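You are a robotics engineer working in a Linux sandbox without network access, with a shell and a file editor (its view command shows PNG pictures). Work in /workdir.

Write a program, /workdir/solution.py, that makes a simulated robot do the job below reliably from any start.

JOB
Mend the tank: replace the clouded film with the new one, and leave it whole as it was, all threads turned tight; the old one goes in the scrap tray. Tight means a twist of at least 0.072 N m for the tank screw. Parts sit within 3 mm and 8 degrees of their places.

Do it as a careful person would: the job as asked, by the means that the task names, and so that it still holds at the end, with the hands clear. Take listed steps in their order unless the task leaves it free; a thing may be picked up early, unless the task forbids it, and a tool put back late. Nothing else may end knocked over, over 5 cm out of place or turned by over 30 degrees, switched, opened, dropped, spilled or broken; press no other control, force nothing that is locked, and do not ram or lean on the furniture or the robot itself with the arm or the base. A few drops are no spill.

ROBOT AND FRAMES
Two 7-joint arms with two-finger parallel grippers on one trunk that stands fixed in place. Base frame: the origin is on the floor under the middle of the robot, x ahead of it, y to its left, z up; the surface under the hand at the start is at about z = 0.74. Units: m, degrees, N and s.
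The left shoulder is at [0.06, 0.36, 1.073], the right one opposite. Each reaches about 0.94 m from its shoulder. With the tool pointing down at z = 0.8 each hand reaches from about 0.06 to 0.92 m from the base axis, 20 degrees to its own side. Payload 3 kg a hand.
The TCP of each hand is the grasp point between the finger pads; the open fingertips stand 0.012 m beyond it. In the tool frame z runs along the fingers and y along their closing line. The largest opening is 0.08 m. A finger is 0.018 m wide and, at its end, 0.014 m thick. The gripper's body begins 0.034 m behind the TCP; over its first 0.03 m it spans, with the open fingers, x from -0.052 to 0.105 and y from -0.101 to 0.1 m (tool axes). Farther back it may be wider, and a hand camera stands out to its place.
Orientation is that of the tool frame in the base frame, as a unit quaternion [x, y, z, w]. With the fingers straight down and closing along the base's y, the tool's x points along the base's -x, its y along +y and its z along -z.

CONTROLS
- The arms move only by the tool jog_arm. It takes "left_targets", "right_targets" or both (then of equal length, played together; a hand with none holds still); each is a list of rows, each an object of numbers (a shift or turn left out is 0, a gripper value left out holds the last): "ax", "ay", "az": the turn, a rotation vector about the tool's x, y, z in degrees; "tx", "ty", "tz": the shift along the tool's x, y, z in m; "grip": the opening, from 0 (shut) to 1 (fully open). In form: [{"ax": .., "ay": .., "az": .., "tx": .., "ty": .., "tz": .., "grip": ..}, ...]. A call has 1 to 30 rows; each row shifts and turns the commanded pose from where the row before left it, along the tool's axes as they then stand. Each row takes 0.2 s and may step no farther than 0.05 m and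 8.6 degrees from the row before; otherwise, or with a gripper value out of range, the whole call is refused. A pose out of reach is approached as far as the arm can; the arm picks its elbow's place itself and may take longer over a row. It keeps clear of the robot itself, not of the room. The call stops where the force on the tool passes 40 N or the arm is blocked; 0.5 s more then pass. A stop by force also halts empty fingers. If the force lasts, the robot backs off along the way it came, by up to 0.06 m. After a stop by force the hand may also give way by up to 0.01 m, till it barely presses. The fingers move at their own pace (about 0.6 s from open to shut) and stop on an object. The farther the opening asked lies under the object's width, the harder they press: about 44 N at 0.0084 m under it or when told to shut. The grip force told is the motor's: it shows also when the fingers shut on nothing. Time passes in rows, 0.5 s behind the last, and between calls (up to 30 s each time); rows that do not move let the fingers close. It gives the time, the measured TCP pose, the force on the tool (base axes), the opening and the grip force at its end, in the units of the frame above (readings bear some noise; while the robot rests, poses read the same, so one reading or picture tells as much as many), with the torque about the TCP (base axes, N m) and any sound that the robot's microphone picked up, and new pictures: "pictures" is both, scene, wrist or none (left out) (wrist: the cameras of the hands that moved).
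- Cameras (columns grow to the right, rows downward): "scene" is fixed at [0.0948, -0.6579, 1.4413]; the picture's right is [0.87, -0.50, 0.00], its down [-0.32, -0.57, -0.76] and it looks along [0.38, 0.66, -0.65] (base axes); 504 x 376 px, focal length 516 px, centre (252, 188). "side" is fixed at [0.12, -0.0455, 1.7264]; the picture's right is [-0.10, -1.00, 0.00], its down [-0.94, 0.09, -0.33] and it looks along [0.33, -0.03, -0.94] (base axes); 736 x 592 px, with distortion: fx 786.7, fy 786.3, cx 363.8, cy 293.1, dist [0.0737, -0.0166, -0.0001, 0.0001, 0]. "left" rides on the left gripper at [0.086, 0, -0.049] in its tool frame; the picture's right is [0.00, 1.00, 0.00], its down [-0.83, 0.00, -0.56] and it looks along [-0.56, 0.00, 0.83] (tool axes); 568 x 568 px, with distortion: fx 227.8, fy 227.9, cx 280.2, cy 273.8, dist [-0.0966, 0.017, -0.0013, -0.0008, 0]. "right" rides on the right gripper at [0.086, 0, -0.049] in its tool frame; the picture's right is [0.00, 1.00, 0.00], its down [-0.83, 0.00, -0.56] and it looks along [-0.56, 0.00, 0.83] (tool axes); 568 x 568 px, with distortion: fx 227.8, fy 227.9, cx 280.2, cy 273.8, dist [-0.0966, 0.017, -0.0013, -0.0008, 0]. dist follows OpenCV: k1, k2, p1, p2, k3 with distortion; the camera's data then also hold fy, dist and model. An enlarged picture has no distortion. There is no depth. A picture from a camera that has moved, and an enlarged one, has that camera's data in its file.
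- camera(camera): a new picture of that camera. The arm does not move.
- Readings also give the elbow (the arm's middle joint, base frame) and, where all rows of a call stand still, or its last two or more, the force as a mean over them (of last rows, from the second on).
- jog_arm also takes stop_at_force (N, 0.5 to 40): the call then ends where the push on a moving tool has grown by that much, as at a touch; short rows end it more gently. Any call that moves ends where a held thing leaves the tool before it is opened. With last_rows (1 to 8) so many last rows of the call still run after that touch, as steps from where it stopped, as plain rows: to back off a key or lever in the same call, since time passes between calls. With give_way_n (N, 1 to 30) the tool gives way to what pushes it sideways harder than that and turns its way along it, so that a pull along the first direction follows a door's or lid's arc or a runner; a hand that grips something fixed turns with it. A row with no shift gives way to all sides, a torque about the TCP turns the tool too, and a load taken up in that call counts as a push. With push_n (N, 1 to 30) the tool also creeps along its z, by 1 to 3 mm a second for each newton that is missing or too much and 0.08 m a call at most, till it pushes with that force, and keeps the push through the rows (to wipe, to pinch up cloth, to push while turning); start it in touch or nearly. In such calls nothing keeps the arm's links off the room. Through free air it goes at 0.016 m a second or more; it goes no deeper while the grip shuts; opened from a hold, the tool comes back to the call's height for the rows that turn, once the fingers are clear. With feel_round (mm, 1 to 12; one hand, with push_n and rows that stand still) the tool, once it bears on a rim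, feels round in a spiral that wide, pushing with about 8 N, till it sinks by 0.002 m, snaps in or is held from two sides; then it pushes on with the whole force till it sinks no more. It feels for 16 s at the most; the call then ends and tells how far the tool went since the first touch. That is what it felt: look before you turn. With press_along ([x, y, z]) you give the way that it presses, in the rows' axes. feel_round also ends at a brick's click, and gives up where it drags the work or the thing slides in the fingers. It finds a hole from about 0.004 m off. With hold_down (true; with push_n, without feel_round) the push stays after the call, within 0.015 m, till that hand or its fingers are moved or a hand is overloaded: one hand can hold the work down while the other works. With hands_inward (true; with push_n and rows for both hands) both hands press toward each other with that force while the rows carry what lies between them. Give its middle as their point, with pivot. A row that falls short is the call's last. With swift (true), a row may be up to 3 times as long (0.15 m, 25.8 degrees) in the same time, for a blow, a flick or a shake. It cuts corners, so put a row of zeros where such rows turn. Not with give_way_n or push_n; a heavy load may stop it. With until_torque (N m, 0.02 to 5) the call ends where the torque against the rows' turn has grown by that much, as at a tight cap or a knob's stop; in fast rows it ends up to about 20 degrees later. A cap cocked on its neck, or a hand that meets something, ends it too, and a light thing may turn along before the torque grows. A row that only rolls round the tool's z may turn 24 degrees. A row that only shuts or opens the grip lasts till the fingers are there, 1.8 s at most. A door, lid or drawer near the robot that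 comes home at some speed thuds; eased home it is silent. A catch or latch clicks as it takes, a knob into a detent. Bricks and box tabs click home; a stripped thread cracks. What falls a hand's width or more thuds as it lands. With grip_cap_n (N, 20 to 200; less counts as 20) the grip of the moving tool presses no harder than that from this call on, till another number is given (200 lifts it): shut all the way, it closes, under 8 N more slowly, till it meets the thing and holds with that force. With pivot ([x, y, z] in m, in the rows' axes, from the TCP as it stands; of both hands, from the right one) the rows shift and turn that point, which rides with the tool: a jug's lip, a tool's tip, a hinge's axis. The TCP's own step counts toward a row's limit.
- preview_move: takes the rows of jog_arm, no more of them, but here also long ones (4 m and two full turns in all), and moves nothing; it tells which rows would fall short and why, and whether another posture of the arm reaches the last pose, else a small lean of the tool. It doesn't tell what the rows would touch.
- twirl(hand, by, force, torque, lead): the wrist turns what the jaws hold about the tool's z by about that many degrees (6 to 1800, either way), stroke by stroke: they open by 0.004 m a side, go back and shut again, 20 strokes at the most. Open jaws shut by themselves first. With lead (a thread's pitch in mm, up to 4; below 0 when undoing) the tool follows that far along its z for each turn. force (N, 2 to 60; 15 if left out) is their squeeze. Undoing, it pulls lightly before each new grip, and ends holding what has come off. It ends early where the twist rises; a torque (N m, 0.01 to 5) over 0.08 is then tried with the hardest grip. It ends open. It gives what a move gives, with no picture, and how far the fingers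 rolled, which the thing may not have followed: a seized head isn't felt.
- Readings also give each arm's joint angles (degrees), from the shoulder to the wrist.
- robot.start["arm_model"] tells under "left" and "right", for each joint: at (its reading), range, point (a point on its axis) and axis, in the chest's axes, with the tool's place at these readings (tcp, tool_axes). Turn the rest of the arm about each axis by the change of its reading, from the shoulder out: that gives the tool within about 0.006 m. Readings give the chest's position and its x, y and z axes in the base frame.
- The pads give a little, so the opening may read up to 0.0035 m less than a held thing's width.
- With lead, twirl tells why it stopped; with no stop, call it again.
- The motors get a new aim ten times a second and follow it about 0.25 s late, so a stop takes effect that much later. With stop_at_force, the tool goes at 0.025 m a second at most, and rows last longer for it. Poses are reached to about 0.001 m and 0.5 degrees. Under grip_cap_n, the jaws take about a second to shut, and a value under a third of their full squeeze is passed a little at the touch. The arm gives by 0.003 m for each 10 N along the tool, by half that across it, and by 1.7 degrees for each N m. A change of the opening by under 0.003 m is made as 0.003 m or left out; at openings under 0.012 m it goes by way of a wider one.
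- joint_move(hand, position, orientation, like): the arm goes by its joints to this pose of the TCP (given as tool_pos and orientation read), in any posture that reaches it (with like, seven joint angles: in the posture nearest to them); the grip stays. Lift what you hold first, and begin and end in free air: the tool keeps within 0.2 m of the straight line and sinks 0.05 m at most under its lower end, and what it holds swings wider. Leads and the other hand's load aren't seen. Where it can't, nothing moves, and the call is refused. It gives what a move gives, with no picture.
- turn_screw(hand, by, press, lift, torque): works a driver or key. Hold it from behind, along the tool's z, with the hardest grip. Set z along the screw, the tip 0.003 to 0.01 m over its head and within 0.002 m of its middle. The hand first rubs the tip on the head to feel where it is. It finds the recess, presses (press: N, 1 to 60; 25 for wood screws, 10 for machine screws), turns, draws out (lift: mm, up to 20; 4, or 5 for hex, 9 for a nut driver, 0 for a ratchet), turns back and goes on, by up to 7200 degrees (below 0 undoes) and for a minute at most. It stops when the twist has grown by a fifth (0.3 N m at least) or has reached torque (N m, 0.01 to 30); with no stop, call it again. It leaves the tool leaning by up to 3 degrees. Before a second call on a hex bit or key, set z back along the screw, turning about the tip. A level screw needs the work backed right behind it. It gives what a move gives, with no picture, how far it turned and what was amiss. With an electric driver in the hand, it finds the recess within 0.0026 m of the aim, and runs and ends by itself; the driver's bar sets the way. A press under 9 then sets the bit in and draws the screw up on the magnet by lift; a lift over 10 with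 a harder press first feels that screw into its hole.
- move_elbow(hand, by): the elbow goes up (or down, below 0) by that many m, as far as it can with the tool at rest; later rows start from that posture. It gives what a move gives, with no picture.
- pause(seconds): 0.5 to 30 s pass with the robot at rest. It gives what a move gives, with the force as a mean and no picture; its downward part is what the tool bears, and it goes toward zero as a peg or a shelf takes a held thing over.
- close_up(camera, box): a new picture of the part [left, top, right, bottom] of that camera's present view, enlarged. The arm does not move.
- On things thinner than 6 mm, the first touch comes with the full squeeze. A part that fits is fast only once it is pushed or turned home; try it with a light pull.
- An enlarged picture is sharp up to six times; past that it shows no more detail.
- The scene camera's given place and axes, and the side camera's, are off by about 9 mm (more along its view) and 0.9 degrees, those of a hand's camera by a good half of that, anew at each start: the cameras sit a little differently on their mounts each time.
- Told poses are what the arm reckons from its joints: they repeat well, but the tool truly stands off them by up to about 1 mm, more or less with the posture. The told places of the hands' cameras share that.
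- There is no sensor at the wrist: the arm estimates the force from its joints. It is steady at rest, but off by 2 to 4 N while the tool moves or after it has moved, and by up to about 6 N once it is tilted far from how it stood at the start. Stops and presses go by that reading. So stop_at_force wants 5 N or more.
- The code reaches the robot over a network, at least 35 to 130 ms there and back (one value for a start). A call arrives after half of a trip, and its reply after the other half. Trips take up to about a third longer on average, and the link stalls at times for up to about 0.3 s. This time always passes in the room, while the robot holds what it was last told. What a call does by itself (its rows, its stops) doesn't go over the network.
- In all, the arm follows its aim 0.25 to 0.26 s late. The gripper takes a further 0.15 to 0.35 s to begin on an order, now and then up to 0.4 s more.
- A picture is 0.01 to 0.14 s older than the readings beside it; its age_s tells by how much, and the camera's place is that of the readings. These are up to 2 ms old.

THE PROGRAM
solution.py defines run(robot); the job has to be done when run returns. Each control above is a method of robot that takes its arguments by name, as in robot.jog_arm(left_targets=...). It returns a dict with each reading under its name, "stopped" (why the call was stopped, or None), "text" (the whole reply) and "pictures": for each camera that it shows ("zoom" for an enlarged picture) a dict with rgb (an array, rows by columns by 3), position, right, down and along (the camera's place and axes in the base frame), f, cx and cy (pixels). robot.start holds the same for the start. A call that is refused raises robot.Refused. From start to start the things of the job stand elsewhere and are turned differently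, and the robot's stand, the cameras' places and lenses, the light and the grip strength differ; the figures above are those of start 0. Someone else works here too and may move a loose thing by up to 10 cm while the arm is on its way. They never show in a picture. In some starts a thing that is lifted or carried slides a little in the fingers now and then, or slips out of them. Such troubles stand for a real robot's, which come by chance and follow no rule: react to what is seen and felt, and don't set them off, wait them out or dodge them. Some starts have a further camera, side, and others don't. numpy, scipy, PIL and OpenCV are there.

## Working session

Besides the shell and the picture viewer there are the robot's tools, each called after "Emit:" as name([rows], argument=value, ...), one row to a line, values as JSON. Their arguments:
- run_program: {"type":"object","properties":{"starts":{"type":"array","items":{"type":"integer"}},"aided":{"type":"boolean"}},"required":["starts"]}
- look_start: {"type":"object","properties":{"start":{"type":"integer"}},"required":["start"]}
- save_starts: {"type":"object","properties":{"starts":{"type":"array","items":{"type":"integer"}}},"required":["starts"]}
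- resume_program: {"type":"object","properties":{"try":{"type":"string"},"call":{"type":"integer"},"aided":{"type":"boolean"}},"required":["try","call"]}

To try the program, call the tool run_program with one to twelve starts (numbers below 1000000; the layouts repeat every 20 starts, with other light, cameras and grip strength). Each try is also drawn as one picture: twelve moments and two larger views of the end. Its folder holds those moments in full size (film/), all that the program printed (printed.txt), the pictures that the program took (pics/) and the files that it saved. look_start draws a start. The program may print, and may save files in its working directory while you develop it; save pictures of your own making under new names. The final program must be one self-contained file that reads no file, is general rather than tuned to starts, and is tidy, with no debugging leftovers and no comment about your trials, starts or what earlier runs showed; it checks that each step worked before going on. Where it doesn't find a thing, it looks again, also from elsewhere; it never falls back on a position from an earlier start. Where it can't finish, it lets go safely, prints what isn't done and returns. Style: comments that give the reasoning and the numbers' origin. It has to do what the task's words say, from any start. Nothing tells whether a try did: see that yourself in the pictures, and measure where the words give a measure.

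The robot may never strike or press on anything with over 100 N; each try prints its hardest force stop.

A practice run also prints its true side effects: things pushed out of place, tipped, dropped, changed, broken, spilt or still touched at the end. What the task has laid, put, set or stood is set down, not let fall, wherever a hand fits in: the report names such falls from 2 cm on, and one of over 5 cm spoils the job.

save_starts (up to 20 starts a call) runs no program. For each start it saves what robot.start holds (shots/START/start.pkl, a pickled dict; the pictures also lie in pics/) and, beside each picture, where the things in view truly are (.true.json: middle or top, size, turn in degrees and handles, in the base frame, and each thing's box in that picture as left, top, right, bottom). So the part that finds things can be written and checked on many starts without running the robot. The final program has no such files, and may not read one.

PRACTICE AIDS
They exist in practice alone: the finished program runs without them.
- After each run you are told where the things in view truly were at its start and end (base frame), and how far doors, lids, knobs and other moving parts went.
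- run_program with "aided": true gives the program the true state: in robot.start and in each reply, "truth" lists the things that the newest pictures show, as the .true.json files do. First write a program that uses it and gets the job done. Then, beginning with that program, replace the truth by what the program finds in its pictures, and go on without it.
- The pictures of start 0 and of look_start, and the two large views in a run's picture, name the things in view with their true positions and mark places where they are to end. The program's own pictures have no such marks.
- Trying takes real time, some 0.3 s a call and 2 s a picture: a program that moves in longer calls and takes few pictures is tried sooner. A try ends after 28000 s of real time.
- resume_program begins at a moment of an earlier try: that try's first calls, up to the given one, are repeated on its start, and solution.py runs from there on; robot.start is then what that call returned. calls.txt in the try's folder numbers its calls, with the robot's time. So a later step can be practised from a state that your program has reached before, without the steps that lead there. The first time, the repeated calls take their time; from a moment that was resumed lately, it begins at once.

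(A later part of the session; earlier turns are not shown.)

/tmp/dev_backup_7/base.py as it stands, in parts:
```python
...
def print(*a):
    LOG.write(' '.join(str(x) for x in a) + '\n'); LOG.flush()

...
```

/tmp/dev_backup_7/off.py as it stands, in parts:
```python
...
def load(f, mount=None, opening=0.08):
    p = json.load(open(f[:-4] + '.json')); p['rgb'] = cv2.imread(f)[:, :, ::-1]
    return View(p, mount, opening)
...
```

Emit:
run_program(starts=[100,101,102,103,104,105,106,107,108,109,110,111], aided=false)

```text
start 100: the program ran to its end; ended at 1434 s after 740 calls; force stops 1, the hardest at 40 N; side effects: none; picture: runs/043_start100/film.png
truly, at the start (base frame, m): film middle [0.438, 0.14, 0.765], turned 82.0 degrees; blue clamp ring middle [0.53, -0.075, 0.782], turned -90.0 degrees; tank screw middle [0.483, -0.025, 0.78], turned -90.0 degrees; tank screw middle [0.483, -0.125, 0.78], turned -90.0 degrees; tank screw middle [0.577, -0.025, 0.78], turned -90.0 degrees; tank screw middle [0.577, -0.125, 0.78], turned -90.0 degrees; clouded film middle [0.53, -0.075, 0.783], turned -90.0 degrees; scrap tray top [0.5, -0.305, 0.753], turned 90.0 degrees; teal work t-shirt middle [0.799, 0.316, 0.781], its own corners (two of the hem, then the upper outer ends) [[0.843, 0.451, 0.742], [0.817, 0.315, 0.741], [0.722, 0.401, 0.743], [0.877, 0.385, 0.741]], the middle of its top edge [0.79, 0.176, 0.749], 13% lying open; scrap tray middle [0.5, -0.305, 0.76], turned -90.0 degrees; folded teal t-shirt middle [0.476, 0.441, 0.769], turned -89.0 degrees; resin tank leaflet middle [0.747, -0.097, 0.873], turned -92.0 degrees; folded teal t-shirt middle [0.494, 0.446, 0.749], turned -91.0 degrees; stubby screwdriver middle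 [0.335, -0.242, 0.797], turned 95.0 degrees; resin tank body middle [0.53, -0.075, 0.769], turned -90.0 degrees; resin tank parts board middle [0.46, -0.075, 0.759], turned -90.0 degrees
truly, at the end (base frame, m): film middle [0.533, -0.069, 0.783], turned -90.0 degrees; blue clamp ring middle [0.533, -0.069, 0.782], turned -90.0 degrees; tank screw middle [0.486, -0.02, 0.78], turned 19.0 degrees; tank screw middle [0.486, -0.12, 0.78], turned -173.0 degrees; tank screw middle [0.58, -0.02, 0.78], turned -122.0 degrees; tank screw middle [0.58, -0.12, 0.78], turned -164.0 degrees; clouded film middle [0.501, -0.302, 0.761], turned 0.0 degrees; scrap tray top [0.502, -0.301, 0.753], turned 90.0 degrees; folded teal t-shirt middle [0.476, 0.441, 0.769], turned -89.0 degrees; stubby screwdriver middle [0.337, -0.238, 0.797], turned 95.0 degrees; folded teal t-shirt middle [0.494, 0.446, 0.749], turned -91.0 degrees; scrap tray middle [0.502, -0.301, 0.76], turned -90.0 degrees
a screw is no longer held by its head; trying again
a screw is no longer held by its head; trying again
a screw lies badly in the fingers; trying again
a screw is no longer held by its head; trying again
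The tank is mended.

start 101: the program ran to its end; ended at 1211 s after 600 calls; force stops 0; side effects: none; picture: runs/043_start101/film.png
truly, at the start (base frame, m): film middle [0.547, 0.228, 0.765], turned -109.0 degrees; blue clamp ring middle [0.63, 0.025, 0.782], turned -90.0 degrees; tank screw middle [0.583, 0.075, 0.78], turned -90.0 degrees; tank screw middle [0.583, -0.025, 0.78], turned -90.0 degrees; tank screw middle [0.677, 0.075, 0.78], turned -90.0 degrees; tank screw middle [0.677, -0.025, 0.78], turned -90.0 degrees; clouded film middle [0.63, 0.025, 0.783], turned -90.0 degrees; scrap tray top [0.6, -0.205, 0.753], turned 90.0 degrees; folded teal t-shirt middle [0.576, 0.541, 0.769], turned -89.0 degrees; scrap tray middle [0.6, -0.205, 0.76], turned -90.0 degrees; folded teal t-shirt middle [0.593, 0.546, 0.749], turned -91.0 degrees; stubby screwdriver middle [0.435, -0.142, 0.797], turned 95.0 degrees; resin tank body middle [0.63, 0.025, 0.769], turned -90.0 degrees; resin tank leaflet middle [0.861, -0.025, 0.873], turned -84.0 degrees; resin tank parts board middle [0.56, 0.025, 0.759], turned -90.0 degrees; teal work t-shirt middle [0.899, 0.416, 0.781], its own corners (two of the hem, then the upper outer ends) [[0.943, 0.551, 0.742], [0.917, 0.415, 0.741], [0.822, 0.502, 0.743], [0.977, 0.485, 0.741]], the middle of its top edge [0.89, 0.276, 0.749], 13% lying open
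truly, at the end (base frame, m): film middle [0.627, 0.026, 0.783], turned 90.0 degrees; blue clamp ring middle [0.627, 0.026, 0.782], turned -90.0 degrees; tank screw middle [0.58, 0.076, 0.78], turned 33.0 degrees; tank screw middle [0.58, -0.024, 0.78], turned -30.0 degrees; tank screw middle [0.674, 0.076, 0.78], turned -164.0 degrees; tank screw middle [0.674, -0.024, 0.78], turned -113.0 degrees; clouded film middle [0.596, -0.205, 0.761], turned 0.0 degrees; scrap tray top [0.598, -0.204, 0.753], turned 90.0 degrees; stubby screwdriver middle [0.433, -0.14, 0.797], turned 95.0 degrees; folded teal t-shirt middle [0.576, 0.541, 0.769], turned -89.0 degrees; folded teal t-shirt middle [0.593, 0.546, 0.749], turned -91.0 degrees; scrap tray middle [0.598, -0.204, 0.76], turned -90.0 degrees
The tank is mended.

start 102: the program ran to its end; ended at 1342 s after 678 calls; force stops 0; side effects: none; picture: runs/043_start102/film.png
truly, at the start (base frame, m): film middle [0.421, 0.352, 0.766], turned 176.0 degrees; blue clamp ring middle [0.53, 0.125, 0.782], turned -90.0 degrees; tank screw middle [0.483, 0.175, 0.78], turned -90.0 degrees; tank screw middle [0.483, 0.075, 0.78], turned -90.0 degrees; tank screw middle [0.577, 0.175, 0.78], turned -90.0 degrees; tank screw middle [0.577, 0.075, 0.78], turned -90.0 degrees; clouded film middle [0.53, 0.125, 0.783], turned -90.0 degrees; scrap tray top [0.5, -0.105, 0.753], turned 90.0 degrees; stubby screwdriver middle [0.335, -0.042, 0.797], turned 95.0 degrees; scrap tray middle [0.5, -0.105, 0.76], turned -90.0 degrees; resin tank body middle [0.53, 0.125, 0.769], turned -90.0 degrees; resin tank parts board middle [0.46, 0.125, 0.759], turned -90.0 degrees; resin tank leaflet middle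 [0.747, 0.05, 0.873], turned -91.0 degrees; folded teal t-shirt middle [0.477, 0.641, 0.769], turned -89.0 degrees; folded teal t-shirt middle [0.494, 0.646, 0.749], turned -91.0 degrees
truly, at the end (base frame, m): film middle [0.535, 0.117, 0.783], turned 90.0 degrees; blue clamp ring middle [0.535, 0.117, 0.782], turned -90.0 degrees; tank screw middle [0.488, 0.167, 0.78], turned 35.0 degrees; tank screw middle [0.487, 0.067, 0.78], turned -31.0 degrees; tank screw middle [0.582, 0.167, 0.78], turned 16.0 degrees; tank screw middle [0.581, 0.067, 0.78], turned -86.0 degrees; clouded film middle [0.501, -0.111, 0.761], turned 0.0 degrees; scrap tray top [0.503, -0.111, 0.753], turned 90.0 degrees; folded teal t-shirt middle [0.477, 0.641, 0.769], turned -89.0 degrees; stubby screwdriver middle [0.337, -0.047, 0.797], turned 94.0 degrees; folded teal t-shirt middle [0.494, 0.646, 0.749], turned -91.0 degrees; scrap tray middle [0.503, -0.111, 0.76], turned -90.0 degrees
a screw does not go down; trying again
The tank is mended.

start 103: the program ran to its end; ended at 1331 s after 632 calls; force stops 0; side effects: none; picture: runs/043_start103/film.png
truly, at the start (base frame, m): film middle [0.497, 0.114, 0.766], turned -177.0 degrees; blue clamp ring middle [0.53, -0.075, 0.782], turned -90.0 degrees; tank screw middle [0.483, -0.025, 0.78], turned -90.0 degrees; tank screw middle [0.483, -0.125, 0.78], turned -90.0 degrees; tank screw middle [0.577, -0.025, 0.78], turned -90.0 degrees; tank screw middle [0.577, -0.125, 0.78], turned -90.0 degrees; clouded film middle [0.53, -0.075, 0.783], turned -90.0 degrees; scrap tray top [0.5, -0.305, 0.753], turned 90.0 degrees; scrap tray middle [0.5, -0.305, 0.76], turned -90.0 degrees; stubby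 screwdriver middle [0.335, -0.242, 0.797], turned 95.0 degrees; teal work t-shirt middle [0.799, 0.316, 0.781], its own corners (two of the hem, then the upper outer ends) [[0.843, 0.451, 0.742], [0.817, 0.315, 0.741], [0.722, 0.401, 0.743], [0.877, 0.385, 0.741]], the middle of its top edge [0.79, 0.176, 0.749], 13% lying open; folded teal t-shirt middle [0.476, 0.441, 0.769], turned -89.0 degrees; resin tank leaflet middle [0.755, -0.067, 0.873], turned -91.0 degrees; resin tank body middle [0.53, -0.075, 0.769], turned -90.0 degrees; folded teal t-shirt middle [0.494, 0.446, 0.749], turned -91.0 degrees; resin tank parts board middle [0.46, -0.075, 0.759], turned -90.0 degrees
truly, at the end (base frame, m): film middle [0.529, -0.077, 0.783], turned 90.0 degrees; blue clamp ring middle [0.529, -0.077, 0.782], turned -90.0 degrees; tank screw middle [0.483, -0.027, 0.78], turned -142.0 degrees; tank screw middle [0.483, -0.127, 0.78], turned -117.0 degrees; tank screw middle [0.577, -0.027, 0.78], turned -53.0 degrees; tank screw middle [0.577, -0.127, 0.78], turned -151.0 degrees; clouded film middle [0.498, -0.307, 0.761], turned 0.0 degrees; scrap tray top [0.5, -0.307, 0.753], turned 90.0 degrees; folded teal t-shirt middle [0.476, 0.441, 0.769], turned -89.0 degrees; stubby screwdriver middle [0.335, -0.243, 0.797], turned 95.0 degrees; folded teal t-shirt middle [0.494, 0.446, 0.749], turned -91.0 degrees; scrap tray middle [0.5, -0.307, 0.76], turned -90.0 degrees
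The tank is mended.

start 104: the program ran to its end; ended at 1231 s after 597 calls; force stops 0; side effects: none; picture: runs/043_start104/film.png
truly, at the start (base frame, m): film middle [0.479, 0.207, 0.766], turned -123.0 degrees; blue clamp ring middle [0.58, -0.025, 0.782], turned -90.0 degrees; tank screw middle [0.533, 0.025, 0.78], turned -90.0 degrees; tank screw middle [0.533, -0.075, 0.78], turned -90.0 degrees; tank screw middle [0.627, 0.025, 0.78], turned -90.0 degrees; tank screw middle [0.627, -0.075, 0.78], turned -90.0 degrees; clouded film middle [0.58, -0.025, 0.783], turned -90.0 degrees; scrap tray top [0.55, -0.255, 0.753], turned 90.0 degrees; scrap tray middle [0.55, -0.255, 0.76], turned -90.0 degrees; stubby screwdriver middle [0.385, -0.192, 0.797], turned 95.0 degrees; resin tank body middle [0.58, -0.025, 0.769], turned -90.0 degrees; resin tank leaflet middle [0.801, -0.045, 0.873], turned -92.0 degrees; folded teal t-shirt middle [0.526, 0.491, 0.769], turned -89.0 degrees; resin tank parts board middle [0.51, -0.025, 0.759], turned -90.0 degrees; folded teal t-shirt middle [0.543, 0.496, 0.749], turned -91.0 degrees; teal work t-shirt middle [0.849, 0.366, 0.781], its own corners (two of the hem, then the upper outer ends) [[0.893, 0.501, 0.742], [0.867, 0.365, 0.741], [0.772, 0.452, 0.743], [0.927, 0.435, 0.741]], the middle of its top edge [0.84, 0.226, 0.749], 13% lying open
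truly, at the end (base frame, m): film middle [0.584, -0.022, 0.783], turned 90.0 degrees; blue clamp ring middle [0.584, -0.022, 0.782], turned -90.0 degrees; tank screw middle [0.536, 0.028, 0.78], turned -129.0 degrees; tank screw middle [0.537, -0.072, 0.78], turned -87.0 degrees; tank screw middle [0.63, 0.028, 0.78], turned -130.0 degrees; tank screw middle [0.631, -0.072, 0.78], turned -163.0 degrees; clouded film middle [0.551, -0.254, 0.761], turned 0.0 degrees; scrap tray top [0.553, -0.253, 0.753], turned 90.0 degrees; stubby screwdriver middle [0.388, -0.19, 0.797], turned 95.0 degrees; folded teal t-shirt middle [0.526, 0.491, 0.769], turned -89.0 degrees; folded teal t-shirt middle [0.543, 0.496, 0.749], turned -91.0 degrees; scrap tray middle [0.553, -0.253, 0.76], turned -90.0 degrees
The tank is mended.

start 105: the program ran to its end; ended at 1206 s after 603 calls; force stops 0; side effects: none; picture: runs/043_start105/film.png
truly, at the start (base frame, m): film middle [0.513, 0.254, 0.766], turned -148.0 degrees; blue clamp ring middle [0.53, 0.025, 0.782], turned -90.0 degrees; tank screw middle [0.483, 0.075, 0.78], turned -90.0 degrees; tank screw middle [0.483, -0.025, 0.78], turned -90.0 degrees; tank screw middle [0.577, 0.075, 0.78], turned -90.0 degrees; tank screw middle [0.577, -0.025, 0.78], turned -90.0 degrees; clouded film middle [0.53, 0.025, 0.783], turned -90.0 degrees; scrap tray top [0.5, -0.205, 0.753], turned 90.0 degrees; scrap tray middle [0.5, -0.205, 0.76], turned -90.0 degrees; stubby screwdriver middle [0.335, -0.142, 0.797], turned 95.0 degrees; folded teal t-shirt middle [0.476, 0.541, 0.769], turned -89.0 degrees; resin tank body middle [0.53, 0.025, 0.769], turned -90.0 degrees; folded teal t-shirt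 middle [0.493, 0.546, 0.749], turned -91.0 degrees; teal work t-shirt middle [0.799, 0.416, 0.781], its own corners (two of the hem, then the upper outer ends) [[0.843, 0.551, 0.742], [0.817, 0.415, 0.741], [0.722, 0.501, 0.743], [0.877, 0.485, 0.741]], the middle of its top edge [0.79, 0.276, 0.749], 13% lying open; resin tank leaflet middle [0.75, -0.013, 0.873], turned -89.0 degrees; resin tank parts board middle [0.46, 0.025, 0.759], turned -90.0 degrees
truly, at the end (base frame, m): film middle [0.527, 0.036, 0.783], turned 91.0 degrees; blue clamp ring middle [0.527, 0.036, 0.782], turned -89.0 degrees; tank screw middle [0.48, 0.085, 0.78], turned -113.0 degrees; tank screw middle [0.481, -0.015, 0.78], turned 155.0 degrees; tank screw middle [0.574, 0.085, 0.78], turned -118.0 degrees; tank screw middle [0.575, -0.015, 0.78], turned 19.0 degrees; clouded film middle [0.497, -0.199, 0.761], turned 1.0 degrees; scrap tray top [0.499, -0.197, 0.753], turned 90.0 degrees; folded teal t-shirt middle [0.476, 0.541, 0.769], turned -89.0 degrees; folded teal t-shirt middle [0.493, 0.546, 0.749], turned -91.0 degrees; stubby screwdriver middle [0.332, -0.132, 0.797], turned 82.0 degrees; scrap tray middle [0.499, -0.197, 0.76], turned -90.0 degrees
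The tank is mended.

start 106: the program ran to its end; ended at 1359 s after 701 calls; force stops 0; side effects: none; picture: runs/043_start106/film.png
truly, at the start (base frame, m): film middle [0.542, 0.152, 0.763], turned 78.0 degrees; blue clamp ring middle [0.53, -0.075, 0.782], turned -90.0 degrees; tank screw middle [0.483, -0.025, 0.78], turned -90.0 degrees; tank screw middle [0.483, -0.125, 0.78], turned -90.0 degrees; tank screw middle [0.577, -0.025, 0.78], turned -90.0 degrees; tank screw middle [0.577, -0.125, 0.78], turned -90.0 degrees; clouded film middle [0.53, -0.075, 0.783], turned -90.0 degrees; scrap tray top [0.5, -0.305, 0.753], turned 90.0 degrees; resin tank leaflet middle [0.748, -0.049, 0.873], turned -93.0 degrees; scrap tray middle [0.5, -0.305, 0.76], turned -90.0 degrees; stubby screwdriver middle [0.335, -0.242, 0.797], turned 95.0 degrees; teal work t-shirt middle [0.799, 0.315, 0.781], its own corners (two of the hem, then the upper outer ends) [[0.843, 0.451, 0.742], [0.817, 0.315, 0.741], [0.722, 0.401, 0.743], [0.878, 0.385, 0.741]], the middle of its top edge [0.79, 0.176, 0.749], 13% lying open; resin tank body middle [0.53, -0.075, 0.769], turned -90.0 degrees; resin tank parts board middle [0.46, -0.075, 0.759], turned -90.0 degrees; folded teal t-shirt middle [0.477, 0.441, 0.769], turned -89.0 degrees
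truly, at the end (base frame, m): film middle [0.53, -0.075, 0.783], turned 90.0 degrees; blue clamp ring middle [0.53, -0.075, 0.782], turned -90.0 degrees; tank screw middle [0.484, -0.025, 0.78], turned -114.0 degrees; tank screw middle [0.483, -0.125, 0.78], turned -117.0 degrees; tank screw middle [0.578, -0.025, 0.78], turned -28.0 degrees; tank screw middle [0.577, -0.125, 0.78], turned 7.0 degrees; clouded film middle [0.498, -0.306, 0.761], turned 0.0 degrees; scrap tray top [0.5, -0.305, 0.753], turned 90.0 degrees; folded teal t-shirt middle [0.477, 0.441, 0.769], turned -89.0 degrees; folded teal t-shirt middle [0.494, 0.446, 0.749], turned -91.0 degrees; stubby screwdriver middle [0.335, -0.242, 0.797], turned 95.0 degrees; scrap tray middle [0.5, -0.305, 0.76], turned -90.0 degrees
the new film does not go down; putting it back
the new film does not go down; looking again
The tank is mended.

start 107: the program ran to its end; ended at 1292 s after 629 calls; force stops 1, the hardest at 40 N; side effects: none; picture: runs/043_start107/film.png
truly, at the start (base frame, m): film middle [0.457, 0.324, 0.764], turned -179.0 degrees; blue clamp ring middle [0.53, 0.125, 0.782], turned -90.0 degrees; tank screw middle [0.483, 0.175, 0.78], turned -90.0 degrees; tank screw middle [0.483, 0.075, 0.78], turned -90.0 degrees; tank screw middle [0.577, 0.175, 0.78], turned -90.0 degrees; tank screw middle [0.577, 0.075, 0.78], turned -90.0 degrees; clouded film middle [0.53, 0.125, 0.783], turned -90.0 degrees; scrap tray top [0.5, -0.105, 0.753], turned 90.0 degrees; stubby screwdriver middle [0.335, -0.042, 0.797], turned 95.0 degrees; resin tank parts board middle [0.46, 0.125, 0.759], turned -90.0 degrees; resin tank body middle [0.53, 0.125, 0.769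], turned -90.0 degrees; scrap tray middle [0.5, -0.105, 0.76], turned -90.0 degrees; resin tank leaflet middle [0.755, 0.143, 0.873], turned -92.0 degrees; folded teal t-shirt middle [0.477, 0.641, 0.769], turned -89.0 degrees; folded teal t-shirt middle [0.494, 0.646, 0.749], turned -91.0 degrees
truly, at the end (base frame, m): film middle [0.53, 0.122, 0.783], turned 90.0 degrees; blue clamp ring middle [0.53, 0.122, 0.782], turned -90.0 degrees; tank screw middle [0.483, 0.172, 0.78], turned 62.0 degrees; tank screw middle [0.482, 0.072, 0.78], turned -125.0 degrees; tank screw middle [0.577, 0.172, 0.78], turned 108.0 degrees; tank screw middle [0.576, 0.072, 0.78], turned 19.0 degrees; clouded film middle [0.498, -0.109, 0.761], turned 0.0 degrees; scrap tray top [0.5, -0.108, 0.753], turned 90.0 degrees; folded teal t-shirt middle [0.477, 0.641, 0.769], turned -89.0 degrees; stubby screwdriver middle [0.334, -0.044, 0.797], turned 95.0 degrees; scrap tray middle [0.5, -0.108, 0.76], turned -90.0 degrees
The tank is mended.

start 108: the program ran to its end; ended at 1243 s after 625 calls; force stops 0; side effects: none; picture: runs/043_start108/film.png
truly, at the start (base frame, m): film middle [0.55, 0.309, 0.764], turned -1.0 degrees; blue clamp ring middle [0.63, 0.025, 0.782], turned -90.0 degrees; tank screw middle [0.583, 0.075, 0.78], turned -90.0 degrees; tank screw middle [0.583, -0.025, 0.78], turned -90.0 degrees; tank screw middle [0.677, 0.075, 0.78], turned -90.0 degrees; tank screw middle [0.677, -0.025, 0.78], turned -90.0 degrees; clouded film middle [0.63, 0.025, 0.783], turned -90.0 degrees; scrap tray top [0.6, -0.205, 0.753], turned 90.0 degrees; stubby screwdriver middle [0.435, -0.142, 0.797], turned 95.0 degrees; scrap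 tray middle [0.6, -0.205, 0.76], turned -90.0 degrees; resin tank body middle [0.63, 0.025, 0.769], turned -90.0 degrees; resin tank parts board middle [0.56, 0.025, 0.759], turned -90.0 degrees; folded teal t-shirt middle [0.576, 0.541, 0.769], turned -89.0 degrees; folded teal t-shirt middle [0.593, 0.546, 0.749], turned -91.0 degrees; teal work t-shirt middle [0.899, 0.416, 0.781], its own corners (two of the hem, then the upper outer ends) [[0.943, 0.551, 0.742], [0.917, 0.415, 0.741], [0.822, 0.502, 0.743], [0.977, 0.485, 0.741]], the middle of its top edge [0.89, 0.276, 0.749], 13% lying open
truly, at the end (base frame, m): film middle [0.632, 0.026, 0.783], turned -90.0 degrees; blue clamp ring middle [0.632, 0.026, 0.782], turned -90.0 degrees; tank screw middle [0.585, 0.076, 0.78], turned -108.0 degrees; tank screw middle [0.585, -0.024, 0.78], turned -117.0 degrees; tank screw middle [0.679, 0.076, 0.78], turned -98.0 degrees; tank screw middle [0.679, -0.024, 0.78], turned -107.0 degrees; clouded film middle [0.601, -0.206, 0.761], turned 0.0 degrees; scrap tray top [0.602, -0.205, 0.753], turned 90.0 degrees; stubby screwdriver middle [0.437, -0.142, 0.797], turned 95.0 degrees; folded teal t-shirt middle [0.576, 0.541, 0.769], turned -89.0 degrees; folded teal t-shirt middle [0.593, 0.546, 0.749], turned -91.0 degrees; scrap tray middle [0.602, -0.205, 0.76], turned -90.0 degrees
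The tank is mended.

start 109: the program ran to its end; ended at 1370 s after 714 calls; force stops 0; side effects: none; picture: runs/043_start109/film.png
truly, at the start (base frame, m): film middle [0.507, 0.319, 0.766], turned 76.0 degrees; blue clamp ring middle [0.63, 0.125, 0.782], turned -90.0 degrees; tank screw middle [0.583, 0.175, 0.78], turned -90.0 degrees; tank screw middle [0.583, 0.075, 0.78], turned -90.0 degrees; tank screw middle [0.677, 0.175, 0.78], turned -90.0 degrees; tank screw middle [0.677, 0.075, 0.78], turned -90.0 degrees; clouded film middle [0.63, 0.125, 0.783], turned -90.0 degrees; scrap tray top [0.6, -0.105, 0.753], turned 90.0 degrees; scrap tray middle [0.6, -0.105, 0.76], turned -90.0 degrees; stubby screwdriver middle [0.435, -0.042, 0.797], turned 95.0 degrees; resin tank body middle [0.63, 0.125, 0.769], turned -90.0 degrees; resin tank parts board middle [0.56, 0.125, 0.759], turned -90.0 degrees; resin tank leaflet middle [0.857, 0.104, 0.873], turned -95.0 degrees; folded teal t-shirt middle [0.576, 0.641, 0.769], turned -89.0 degrees; folded teal t-shirt middle [0.593, 0.646, 0.749], turned -91.0 degrees
truly, at the end (base frame, m): film middle [0.628, 0.135, 0.783], turned -90.0 degrees; blue clamp ring middle [0.628, 0.135, 0.782], turned -90.0 degrees; tank screw middle [0.581, 0.184, 0.78], turned -26.0 degrees; tank screw middle [0.581, 0.084, 0.78], turned -122.0 degrees; tank screw middle [0.675, 0.185, 0.78], turned -106.0 degrees; tank screw middle [0.675, 0.085, 0.78], turned -104.0 degrees; clouded film middle [0.598, -0.098, 0.761], turned 1.0 degrees; scrap tray top [0.6, -0.097, 0.753], turned 90.0 degrees; stubby screwdriver middle [0.433, -0.032, 0.797], turned 81.0 degrees; folded teal t-shirt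 middle [0.576, 0.641, 0.769], turned -89.0 degrees; folded teal t-shirt middle [0.593, 0.646, 0.749], turned -91.0 degrees; scrap tray middle [0.6, -0.097, 0.76], turned -90.0 degrees
the new film is not seen in the hand; looking again
a screw is no longer held by its head; trying again
The tank is mended.

start 110: the program ran to its end; ended at 1239 s after 614 calls; force stops 0; side effects: none; picture: runs/043_start110/film.png
truly, at the start (base frame, m): film middle [0.513, 0.386, 0.766], turned -170.0 degrees; blue clamp ring middle [0.53, 0.125, 0.782], turned -90.0 degrees; tank screw middle [0.483, 0.175, 0.78], turned -90.0 degrees; tank screw middle [0.483, 0.075, 0.78], turned -90.0 degrees; tank screw middle [0.577, 0.175, 0.78], turned -90.0 degrees; tank screw middle [0.577, 0.075, 0.78], turned -90.0 degrees; clouded film middle [0.53, 0.125, 0.783], turned -90.0 degrees; scrap tray top [0.5, -0.105, 0.753], turned 90.0 degrees; resin tank leaflet middle [0.754, 0.112, 0.873], turned -89.0 degrees; scrap tray middle [0.5, -0.105, 0.76], turned -90.0 degrees; resin tank body middle [0.53, 0.125, 0.769], turned -90.0 degrees; stubby screwdriver middle [0.335, -0.042, 0.797], turned 95.0 degrees; resin tank parts board middle [0.46, 0.125, 0.759], turned -90.0 degrees
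truly, at the end (base frame, m): film middle [0.525, 0.122, 0.783], turned 90.0 degrees; blue clamp ring middle [0.525, 0.122, 0.782], turned -90.0 degrees; tank screw middle [0.478, 0.173, 0.78], turned -13.0 degrees; tank screw middle [0.478, 0.073, 0.78], turned 150.0 degrees; tank screw middle [0.572, 0.173, 0.78], turned -69.0 degrees; tank screw middle [0.572, 0.073, 0.78], turned -112.0 degrees; clouded film middle [0.494, -0.106, 0.761], turned 0.0 degrees; scrap tray top [0.497, -0.106, 0.753], turned 90.0 degrees; folded teal t-shirt middle [0.477, 0.641, 0.769], turned -89.0 degrees; stubby screwdriver middle [0.329, -0.044, 0.797], turned 81.0 degrees; folded teal t-shirt middle [0.494, 0.646, 0.749], turned -91.0 degrees; scrap tray middle [0.497, -0.106, 0.76], turned -90.0 degrees
The tank is mended.

start 111: the program ran to its end; ended at 1339 s after 707 calls; force stops 0; side effects: none; picture: runs/043_start111/film.png
truly, at the start (base frame, m): film middle [0.442, 0.306, 0.765], turned 56.0 degrees; blue clamp ring middle [0.53, 0.075, 0.782], turned -90.0 degrees; tank screw middle [0.483, 0.125, 0.78], turned -90.0 degrees; tank screw middle [0.483, 0.025, 0.78], turned -90.0 degrees; tank screw middle [0.577, 0.125, 0.78], turned -90.0 degrees; tank screw middle [0.577, 0.025, 0.78], turned -90.0 degrees; clouded film middle [0.53, 0.075, 0.783], turned -90.0 degrees; scrap tray top [0.5, -0.155, 0.753], turned 90.0 degrees; scrap tray middle [0.5, -0.155, 0.76], turned -90.0 degrees; folded teal t-shirt middle [0.476, 0.591, 0.769], turned -89.0 degrees; stubby screwdriver middle [0.335, -0.092, 0.797], turned 95.0 degrees; folded teal t-shirt middle [0.493, 0.596, 0.749], turned -91.0 degrees; resin tank body middle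 [0.53, 0.075, 0.769], turned -90.0 degrees; resin tank parts board middle [0.46, 0.075, 0.759], turned -90.0 degrees; resin tank leaflet middle [0.756, 0.095, 0.873], turned -95.0 degrees; teal work t-shirt middle [0.799, 0.466, 0.781], its own corners (two of the hem, then the upper outer ends) [[0.843, 0.601, 0.742], [0.817, 0.465, 0.741], [0.722, 0.551, 0.743], [0.877, 0.535, 0.741]], the middle of its top edge [0.79, 0.326, 0.749], 13% lying open
truly, at the end (base frame, m): film middle [0.527, 0.073, 0.783], turned -90.0 degrees; blue clamp ring middle [0.527, 0.073, 0.782], turned -90.0 degrees; tank screw middle [0.481, 0.123, 0.78], turned -65.0 degrees; tank screw middle [0.481, 0.023, 0.78], turned -29.0 degrees; tank screw middle [0.575, 0.123, 0.78], turned 134.0 degrees; tank screw middle [0.575, 0.023, 0.78], turned 1.0 degrees; clouded film middle [0.498, -0.157, 0.761], turned 0.0 degrees; scrap tray top [0.499, -0.156, 0.753], turned 90.0 degrees; folded teal t-shirt middle [0.476, 0.591, 0.769], turned -89.0 degrees; stubby screwdriver middle [0.333, -0.093, 0.797], turned 95.0 degrees; folded teal t-shirt middle [0.493, 0.596, 0.749], turned -91.0 degrees; scrap tray middle [0.499, -0.156, 0.76], turned -90.0 degrees
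the new film is no longer where it was; looking again
a screw does not go into its hole; trying again
The tank is mended.
```

```bash
cd /workdir && ls runs/043_start100 runs/043_start100/film; head -c 1500 runs/043_start100/calls.txt; echo; grep -n twirl runs/043_start100/calls.txt | cut -c1-500; for s in $(seq 100 111); do echo "== $s"; grep -i -E "thud|crack|click|sound|fell|drop|left the|force" runs/043_start$s/calls.txt | grep -v -E "stop_at_force=|'stop_at_force'" | cut -c1-260 | head -8; done
```

```text
runs/043_start100:
calls.txt
film
film.png
pics
printed.txt
solution.py

runs/043_start100/film:
00_0s.png
01_38s.png
02_93s.png
03_138s.png
04_210s.png
05_341s.png
06_479s.png
07_735s.png
08_858s.png
09_1002s.png
10_1241s.png
11_1434s.png
1 2.5 s jog_arm
2 4.5 s jog_arm
3 5.5 s pause
4 5.6 s camera
5 7.4 s jog_arm
6 10.0 s jog_arm
7 11.0 s pause
8 11.1 s camera
9 14.8 s jog_arm
10 15.9 s pause
11 15.9 s close_up
12 19.3 s jog_arm
13 20.3 s pause
14 20.4 s close_up
15 23.6 s jog_arm
16 24.6 s pause
17 24.7 s close_up
18 29.2 s jog_arm
19 30.3 s pause
20 30.3 s close_up
21 32.8 s jog_arm
22 34.0 s pause
23 34.0 s close_up
24 38.2 s jog_arm
25 41.1 s jog_arm
26 42.2 s pause
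27 42.2 s camera
28 45.8 s jog_arm
29 46.8 s pause
30 46.9 s close_up
31 50.2 s jog_arm
32 51.3 s pause
33 51.4 s close_up
34 54.6 s jog_arm
35 55.6 s pause
36 55.7 s close_up
37 60.2 s jog_arm
38 61.3 s pause
39 61.3 s close_up
40 63.8 s jog_arm
41 64.8 s pause
42 64.9 s close_up
43 69.3 s jog_arm
44 70.3 s pause
45 70.3 s close_up
46 73.7 s jog_arm
47 74.8 s jog_arm
48 80.2 s jog_arm
49 86.3 s jog_arm
50 92.7 s jog_arm
51 99.2 s jog_arm
52 105.7 s jog_arm
53 112.2 s jog_arm
54 118.5 s jog_arm
55 120.7 s jog_arm
56 123.0 s jog_arm
57 124.4 s jog_arm
58 129.9 s jog_arm
59 136.2 s jog_arm
60 138.4 s jog_arm
61 140.1 s jog_arm
62 141.2 s pause
63 141.2 s close_up
64 143.7 s jog_arm
65 144.8 s jog_arm
66 149.9 s jog_arm
67 156.2 s jog_arm
68 162.6 s jog_arm
69 168.7 s jog_arm
70 174.9 s jog_arm
71 181.4 s jog_arm
72 187.7 s jog_arm
73 190.4 s jog_arm
74 192.8 s jog_arm
75 194.1 s jog_arm
76 199.0 s jog_arm
77 205.0 s jog_arm
78 207.1 s jog_arm
79 208.8 s jog_arm
80 209.9 s pause
81 209.9 s close_up
82 212.4 s jog_arm
83 213.8 s jog_arm
84 218.9 s
685:685 1257.5 s twirl
702:702 1316.1 s twirl
718:718 1367.3 s twirl
734:734 1416.6 s twirl
== 100
== 101
== 102
== 103
== 104
== 105
== 106
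== 107
== 108
== 109
== 110
== 111
```

View /workdir/runs/043_start100/film.png

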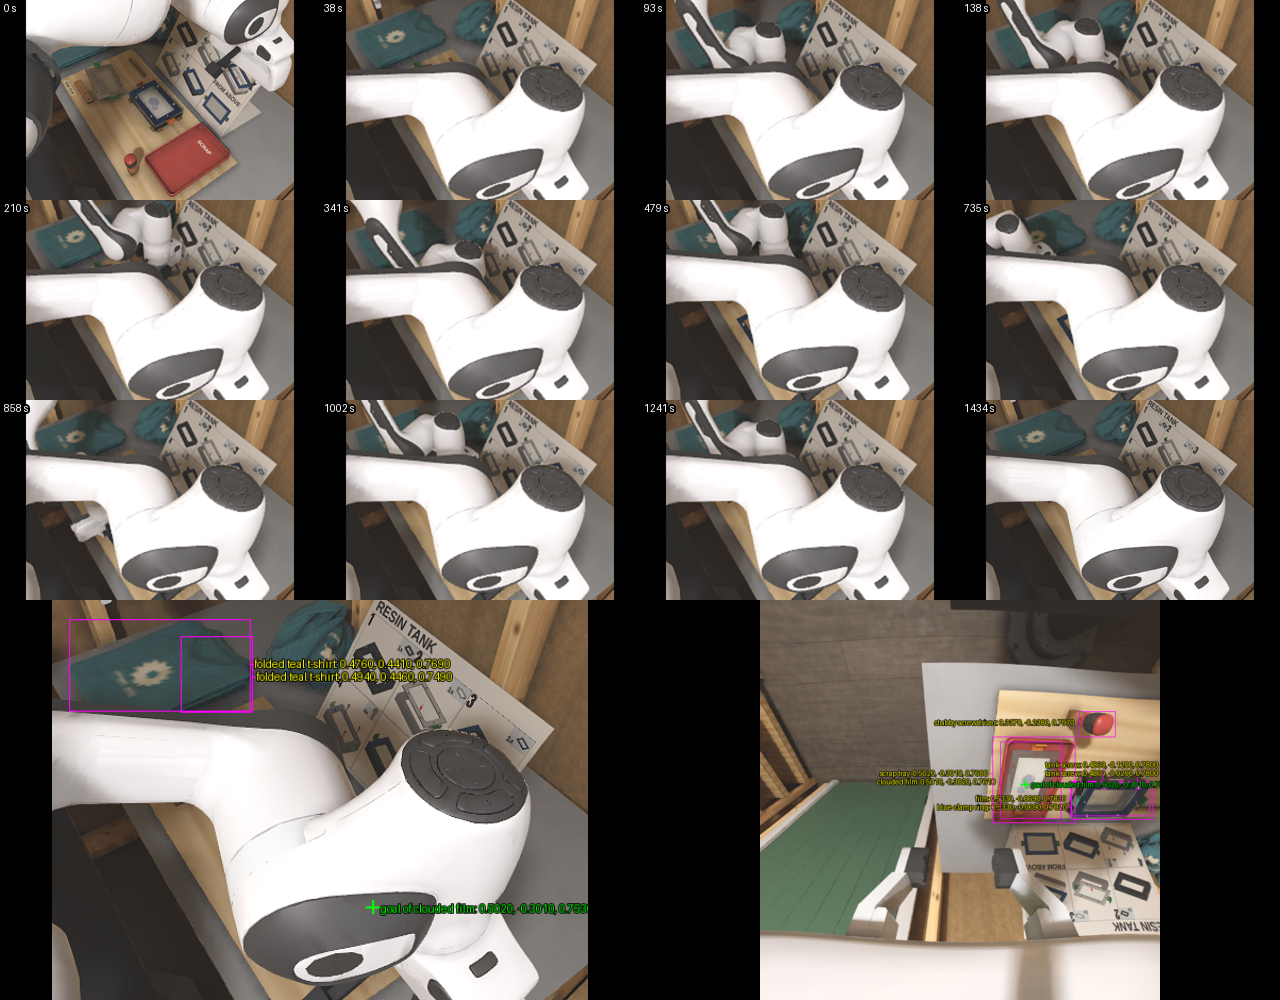

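View /workdir/runs/043_start106/film.png

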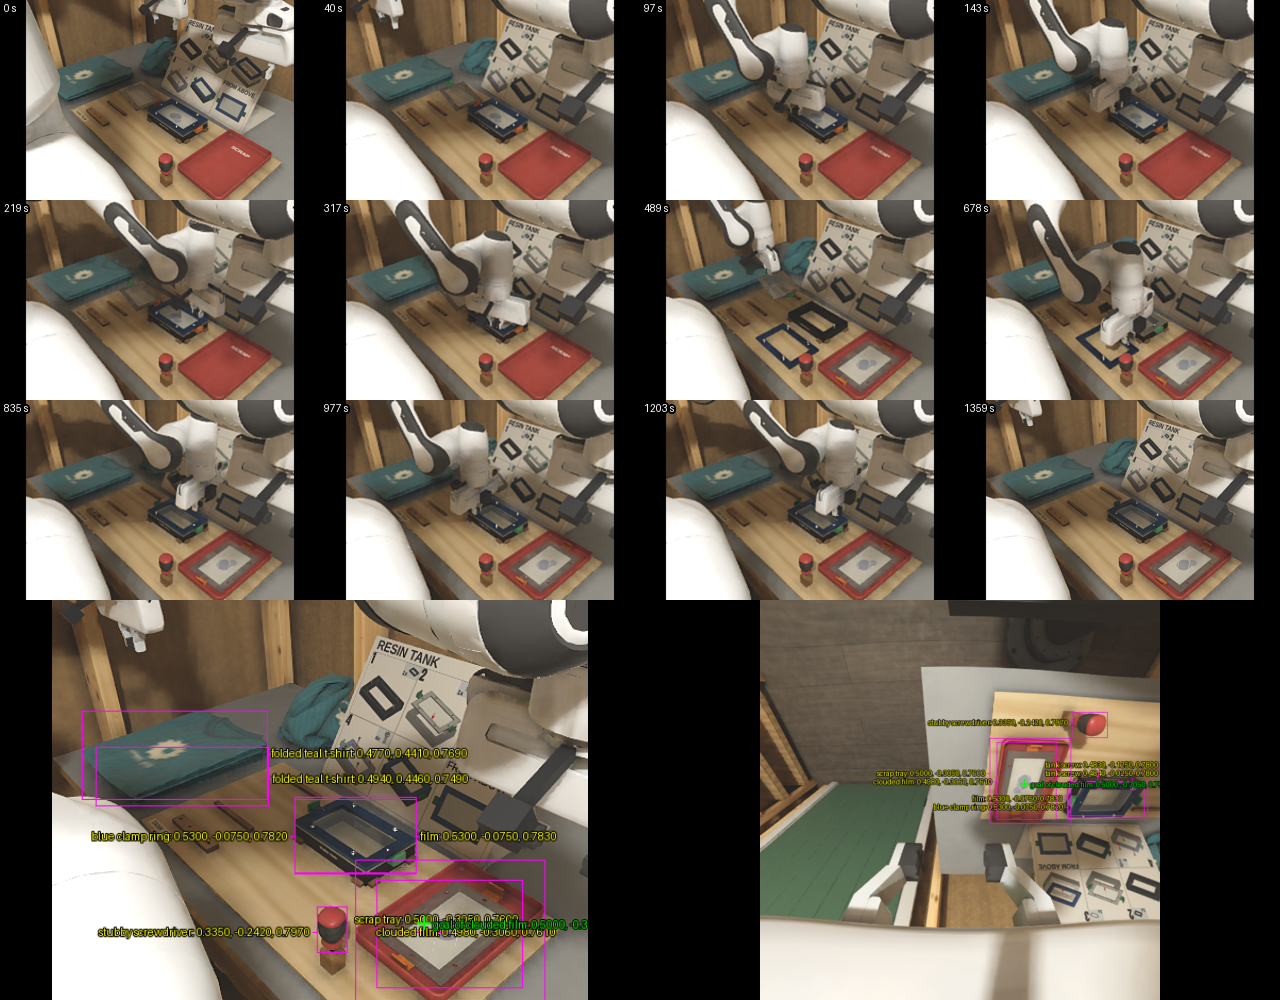

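```bash
cd /workdir && cat mont.py; ls runs/043_start106/pics | grep -v json | tr '\n' ' ' | cut -c1-3000; echo; awk '$2>480 && $2<700' runs/043_start106/calls.txt | tr '\n' ';'
```

```text
import sys,cv2,numpy as np
out=sys.argv[1]; cols=int(sys.argv[2]); size=int(sys.argv[3]); fs=sys.argv[4:]
ims=[]
for f in fs:
    im=cv2.imread(f); h,w=im.shape[:2]; k=size/max(h,w)
    im=cv2.resize(im,(int(w*k),int(h*k)),interpolation=cv2.INTER_AREA if k<1 else cv2.INTER_CUBIC)
    c=np.zeros((size,size,3),np.uint8); c[:im.shape[0],:im.shape[1]]=im
    cv2.putText(c,f.split('/')[-1][:-4],(3,14),0,0.5,(0,255,255),1)
    ims.append(c)
while len(ims)%cols: ims.append(np.zeros_like(ims[0]))
cv2.imwrite(out,np.vstack([np.hstack(ims[i:i+cols]) for i in range(0,len(ims),cols)]))
000_left.png 000_right.png 000_scene.png 000_side.png 005_left.png 010_right.png 013_zoom.png 017_zoom.png 021_zoom.png 025_zoom.png 028_zoom.png 033_left.png 037_zoom.png 041_zoom.png 044_zoom.png 048_zoom.png 052_zoom.png 056_zoom.png 083_left.png 108_zoom.png 132_zoom.png 156_zoom.png 162_zoom.png 165_zoom.png 170_zoom.png 174_zoom.png 177_zoom.png 179_zoom.png 182_left.png 184_zoom.png 187_zoom.png 189_zoom.png 193_zoom.png 195_zoom.png 199_right.png 201_zoom.png 205_right.png 212_right.png 215_right.png 219_right.png 223_right.png 226_right.png 229_zoom.png 233_left.png 235_zoom.png 239_zoom.png 243_zoom.png 250_zoom.png 253_zoom.png 257_zoom.png 260_zoom.png 264_zoom.png 267_zoom.png 272_zoom.png 275_zoom.png 279_zoom.png 282_zoom.png 286_zoom.png 290_zoom.png 294_zoom.png 298_zoom.png 301_zoom.png 305_zoom.png 308_zoom.png 312_zoom.png 316_zoom.png 321_zoom.png 326_zoom.png 331_zoom.png 337_zoom.png 341_zoom.png 345_zoom.png 349_zoom.png 353_left.png 355_zoom.png 358_zoom.png 360_zoom.png 363_zoom.png 365_zoom.png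 374_zoom.png 378_zoom.png 382_zoom.png 385_zoom.png 390_zoom.png 393_zoom.png 395_zoom.png 398_left.png 400_zoom.png 409_zoom.png 413_zoom.png 417_zoom.png 420_zoom.png 425_zoom.png 428_zoom.png 430_zoom.png 433_zoom.png 435_zoom.png 444_zoom.png 448_zoom.png 452_zoom.png 455_zoom.png 460_zoom.png 463_zoom.png 465_zoom.png 468_zoom.png 470_zoom.png 479_zoom.png 482_zoom.png 487_zoom.png 491_left.png 495_zoom.png 501_zoom.png 506_zoom.png 510_zoom.png 514_zoom.png 517_zoom.png 519_zoom.png 522_zoom.png 524_zoom.png 532_zoom.png 535_zoom.png 540_zoom.png 544_left.png 546_zoom.png 549_zoom.png 551_zoom.png 559_zoom.png 562_zoom.png 567_zoom.png 570_zoom.png 572_zoom.png 575_zoom.png 577_zoom.png 586_zoom.png 589_zoom.png 594_zoom.png 597_zoom.png 599_zoom.png 602_zoom.png 604_zoom.png 612_zoom.png 615_zoom.png 620_zoom.png 624_zoom.png 626_zoom.png 641_left.png 643_zoom.png 658_zoom.png 660_zoom.png 675_zoom.png 677_zoom.png 692_zoom.png 709_left.png 727_zoom.png 744_zoom.png 

203 480.7 s pause;204 480.8 s close_up;205 481.7 s jog_arm;206 483.7 s jog_arm;207 484.9 s jog_arm;208 488.2 s jog_arm;209 489.3 s pause;210 489.4 s close_up;211 499.2 s jog_arm;212 500.3 s pause;213 500.4 s close_up;214 501.4 s jog_arm;215 503.0 s jog_arm;216 504.1 s pause;217 504.3 s close_up;218 505.4 s jog_arm;219 506.5 s pause;220 506.6 s close_up;221 507.5 s jog_arm;222 509.1 s jog_arm;223 510.2 s pause;224 510.3 s close_up;225 511.4 s jog_arm;226 512.5 s pause;227 512.6 s close_up;228 513.6 s jog_arm;229 515.2 s jog_arm;230 516.4 s pause;231 516.5 s close_up;232 517.6 s jog_arm;233 518.7 s pause;234 518.8 s close_up;235 519.7 s jog_arm;236 521.2 s jog_arm;237 522.3 s pause;238 522.4 s close_up;239 523.5 s jog_arm;240 524.6 s pause;241 524.7 s close_up;242 534.5 s jog_arm;243 535.3 s jog_arm;244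 536.4 s pause;245 536.5 s close_up;246 537.6 s jog_arm;247 540.4 s jog_arm;248 541.5 s pause;249 541.6 s close_up;250 544.5 s jog_arm;251 545.6 s pause;252 545.7 s close_up;253 546.8 s jog_arm;254 549.6 s jog_arm;255 550.7 s pause;256 550.8 s close_up;257 553.7 s jog_arm;258 554.8 s pause;259 554.9 s close_up;260 556.0 s jog_arm;261 558.8 s jog_arm;262 559.9 s pause;263 560.0 s close_up;264 562.9 s jog_arm;265 564.0 s pause;266 564.1 s close_up;267 565.2 s jog_arm;268 568.1 s jog_arm;269 569.2 s pause;270 569.3 s close_up;271 572.2 s jog_arm;272 573.3 s pause;273 573.4 s close_up;274 577.4 s jog_arm;275 578.6 s jog_arm;276 579.4 s jog_arm;277 580.5 s pause;278 580.6 s close_up;279 581.6 s jog_arm;280 583.8 s jog_arm;281 584.6 s jog_arm;282 585.8 s pause;283 585.9 s close_up;284 586.8 s jog_arm;285 589.4 s jog_arm;286 590.2 s jog_arm;287 591.3 s pause;288 591.4 s close_up;289 592.3 s jog_arm;290 594.5 s jog_arm;291 595.8 s jog_arm;292 599.0 s jog_arm;293 600.1 s pause;294 600.2 s close_up;295 609.9 s jog_arm;296 611.0 s pause;297 611.1 s close_up;298 612.0 s jog_arm;299 614.9 s jog_arm;300 616.0 s pause;301 616.1 s close_up;302 617.4 s jog_arm;303 618.2 s jog_arm;304 619.3 s pause;305 619.5 s close_up;306 621.2 s jog_arm;307 623.9 s jog_arm;308 625.0 s pause;309 625.0 s camera;310 626.2 s pause;311 626.3 s close_up;312 629.6 s jog_arm;313 630.7 s pause;314 630.8 s close_up;315 632.0 s pause;316 632.1 s close_up;317 634.6 s jog_arm;318 635.8 s pause;319 635.9 s close_up;320 637.1 s pause;321 637.2 s close_up;322 639.1 s jog_arm;323 639.9 s jog_arm;324 641.9 s jog_arm;325 643.2 s jog_arm;326 644.6 s jog_arm;327 647.6 s jog_arm;328 648.7 s pause;329 648.8 s close_up;330 650.6 s jog_arm;331 651.6 s jog_arm;332 652.7 s pause;333 652.8 s close_up;334 655.0 s jog_arm;335 656.0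 s jog_arm;336 657.1 s pause;337 657.2 s close_up;338 659.2 s jog_arm;339 660.3 s pause;340 660.5 s close_up;341 662.4 s jog_arm;342 664.1 s jog_arm;343 665.0 s jog_arm;344 666.1 s pause;345 666.2 s close_up;346 667.7 s jog_arm;347 668.8 s pause;348 669.0 s close_up;349 670.2 s pause;350 670.3 s close_up;351 673.2 s jog_arm;352 674.3 s pause;353 674.4 s camera;354 675.6 s pause;355 675.7 s close_up;356 676.8 s jog_arm;357 677.6 s jog_arm;358 679.6 s jog_arm;359 680.8 s jog_arm;360 682.2 s jog_arm;361 685.9 s jog_arm;362 687.0 s pause;363 687.1 s close_up;364 688.9 s jog_arm;365 689.9 s jog_arm;366 691.0 s pause;367 691.1 s close_up;368 693.1 s jog_arm;369 694.2 s jog_arm;370 695.3 s pause;371 695.6 s close_up;372 697.6 s jog_arm;373 698.7 s pause;374 698.8 s close_up;
```

```bash
cd /workdir/runs/043_start106/pics && python ../../../mont.py ../../../v/a.png 5 300 235_zoom.png 239_zoom.png 243_zoom.png 250_zoom.png 253_zoom.png 257_zoom.png 260_zoom.png 264_zoom.png 267_zoom.png 272_zoom.png 275_zoom.png 279_zoom.png 282_zoom.png 286_zoom.png 290_zoom.png 294_zoom.png 298_zoom.png 301_zoom.png 305_zoom.png 308_zoom.png 312_zoom.png 316_zoom.png 321_zoom.png 326_zoom.png 331_zoom.png 337_zoom.png 341_zoom.png 345_zoom.png 349_zoom.png 353_left.png; for f in 243 250 253 257 260 264 267 272 275 279 282 286 290 294 298 301 305 308 312 316 321 326 331 337 341 345 349; do python -c "
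import json;d=json.load(open('${f}_zoom.json'));print($f,[round(x,4) for x in d['position']],[round(x,3) for x in d['along']])"; done
```

```text
243 [0.4768, 0.2714, 0.8405] [0.616, -0.12, -0.779]
250 [0.4777, 0.2728, 0.8649] [0.61, -0.127, -0.782]
253 [0.4459, 0.0296, 0.8633] [0.562, -0.006, -0.827]
257 [0.4478, 0.0285, 0.8517] [0.584, -0.008, -0.811]
260 [0.4471, 0.0283, 0.8566] [0.59, -0.005, -0.808]
264 [0.4477, 0.027, 0.8518] [0.584, 0.004, -0.812]
267 [0.4478, 0.0275, 0.8574] [0.585, 0.005, -0.811]
272 [0.4466, 0.0264, 0.8512] [0.59, 0.008, -0.807]
275 [0.4472, 0.0256, 0.8588] [0.58, 0.017, -0.815]
279 [0.4487, 0.0265, 0.8517] [0.584, 0.003, -0.812]
282 [0.4486, 0.0271, 0.8571] [0.588, 0.006, -0.809]
286 [0.483, 0.2687, 0.8583] [0.571, -0.123, -0.812]
290 [0.4818, 0.2706, 0.8204] [0.558, -0.129, -0.82]
294 [0.4818, 0.2707, 0.8624] [0.55, -0.124, -0.826]
298 [0.4821, 0.2711, 0.8206] [0.553, -0.131, -0.823]
301 [0.4815, 0.2707, 0.8632] [0.55, -0.124, -0.826]
305 [0.481, 0.2712, 0.8209] [0.554, -0.129, -0.823]
308 [0.4803, 0.2705, 0.8628] [0.551, -0.122, -0.826]
312 [0.4825, 0.27, 0.8215] [0.554, -0.122, -0.824]
316 [0.4817, 0.2691, 0.8637] [0.552, -0.113, -0.826]
321 [0.4821, 0.269, 0.8621] [0.55, -0.116, -0.827]
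326 [0.4473, 0.0302, 0.8643] [0.556, -0.003, -0.831]
331 [0.4772, 0.269, 0.8408] [0.616, -0.118, -0.779]
337 [0.4771, 0.27, 0.8647] [0.616, -0.116, -0.779]
341 [0.4468, 0.0299, 0.8632] [0.565, -0.006, -0.825]
345 [0.4467, 0.0294, 0.8402] [0.562, -0.005, -0.827]
349 [0.4466, 0.0292, 0.8639] [0.563, -0.005, -0.827]
```

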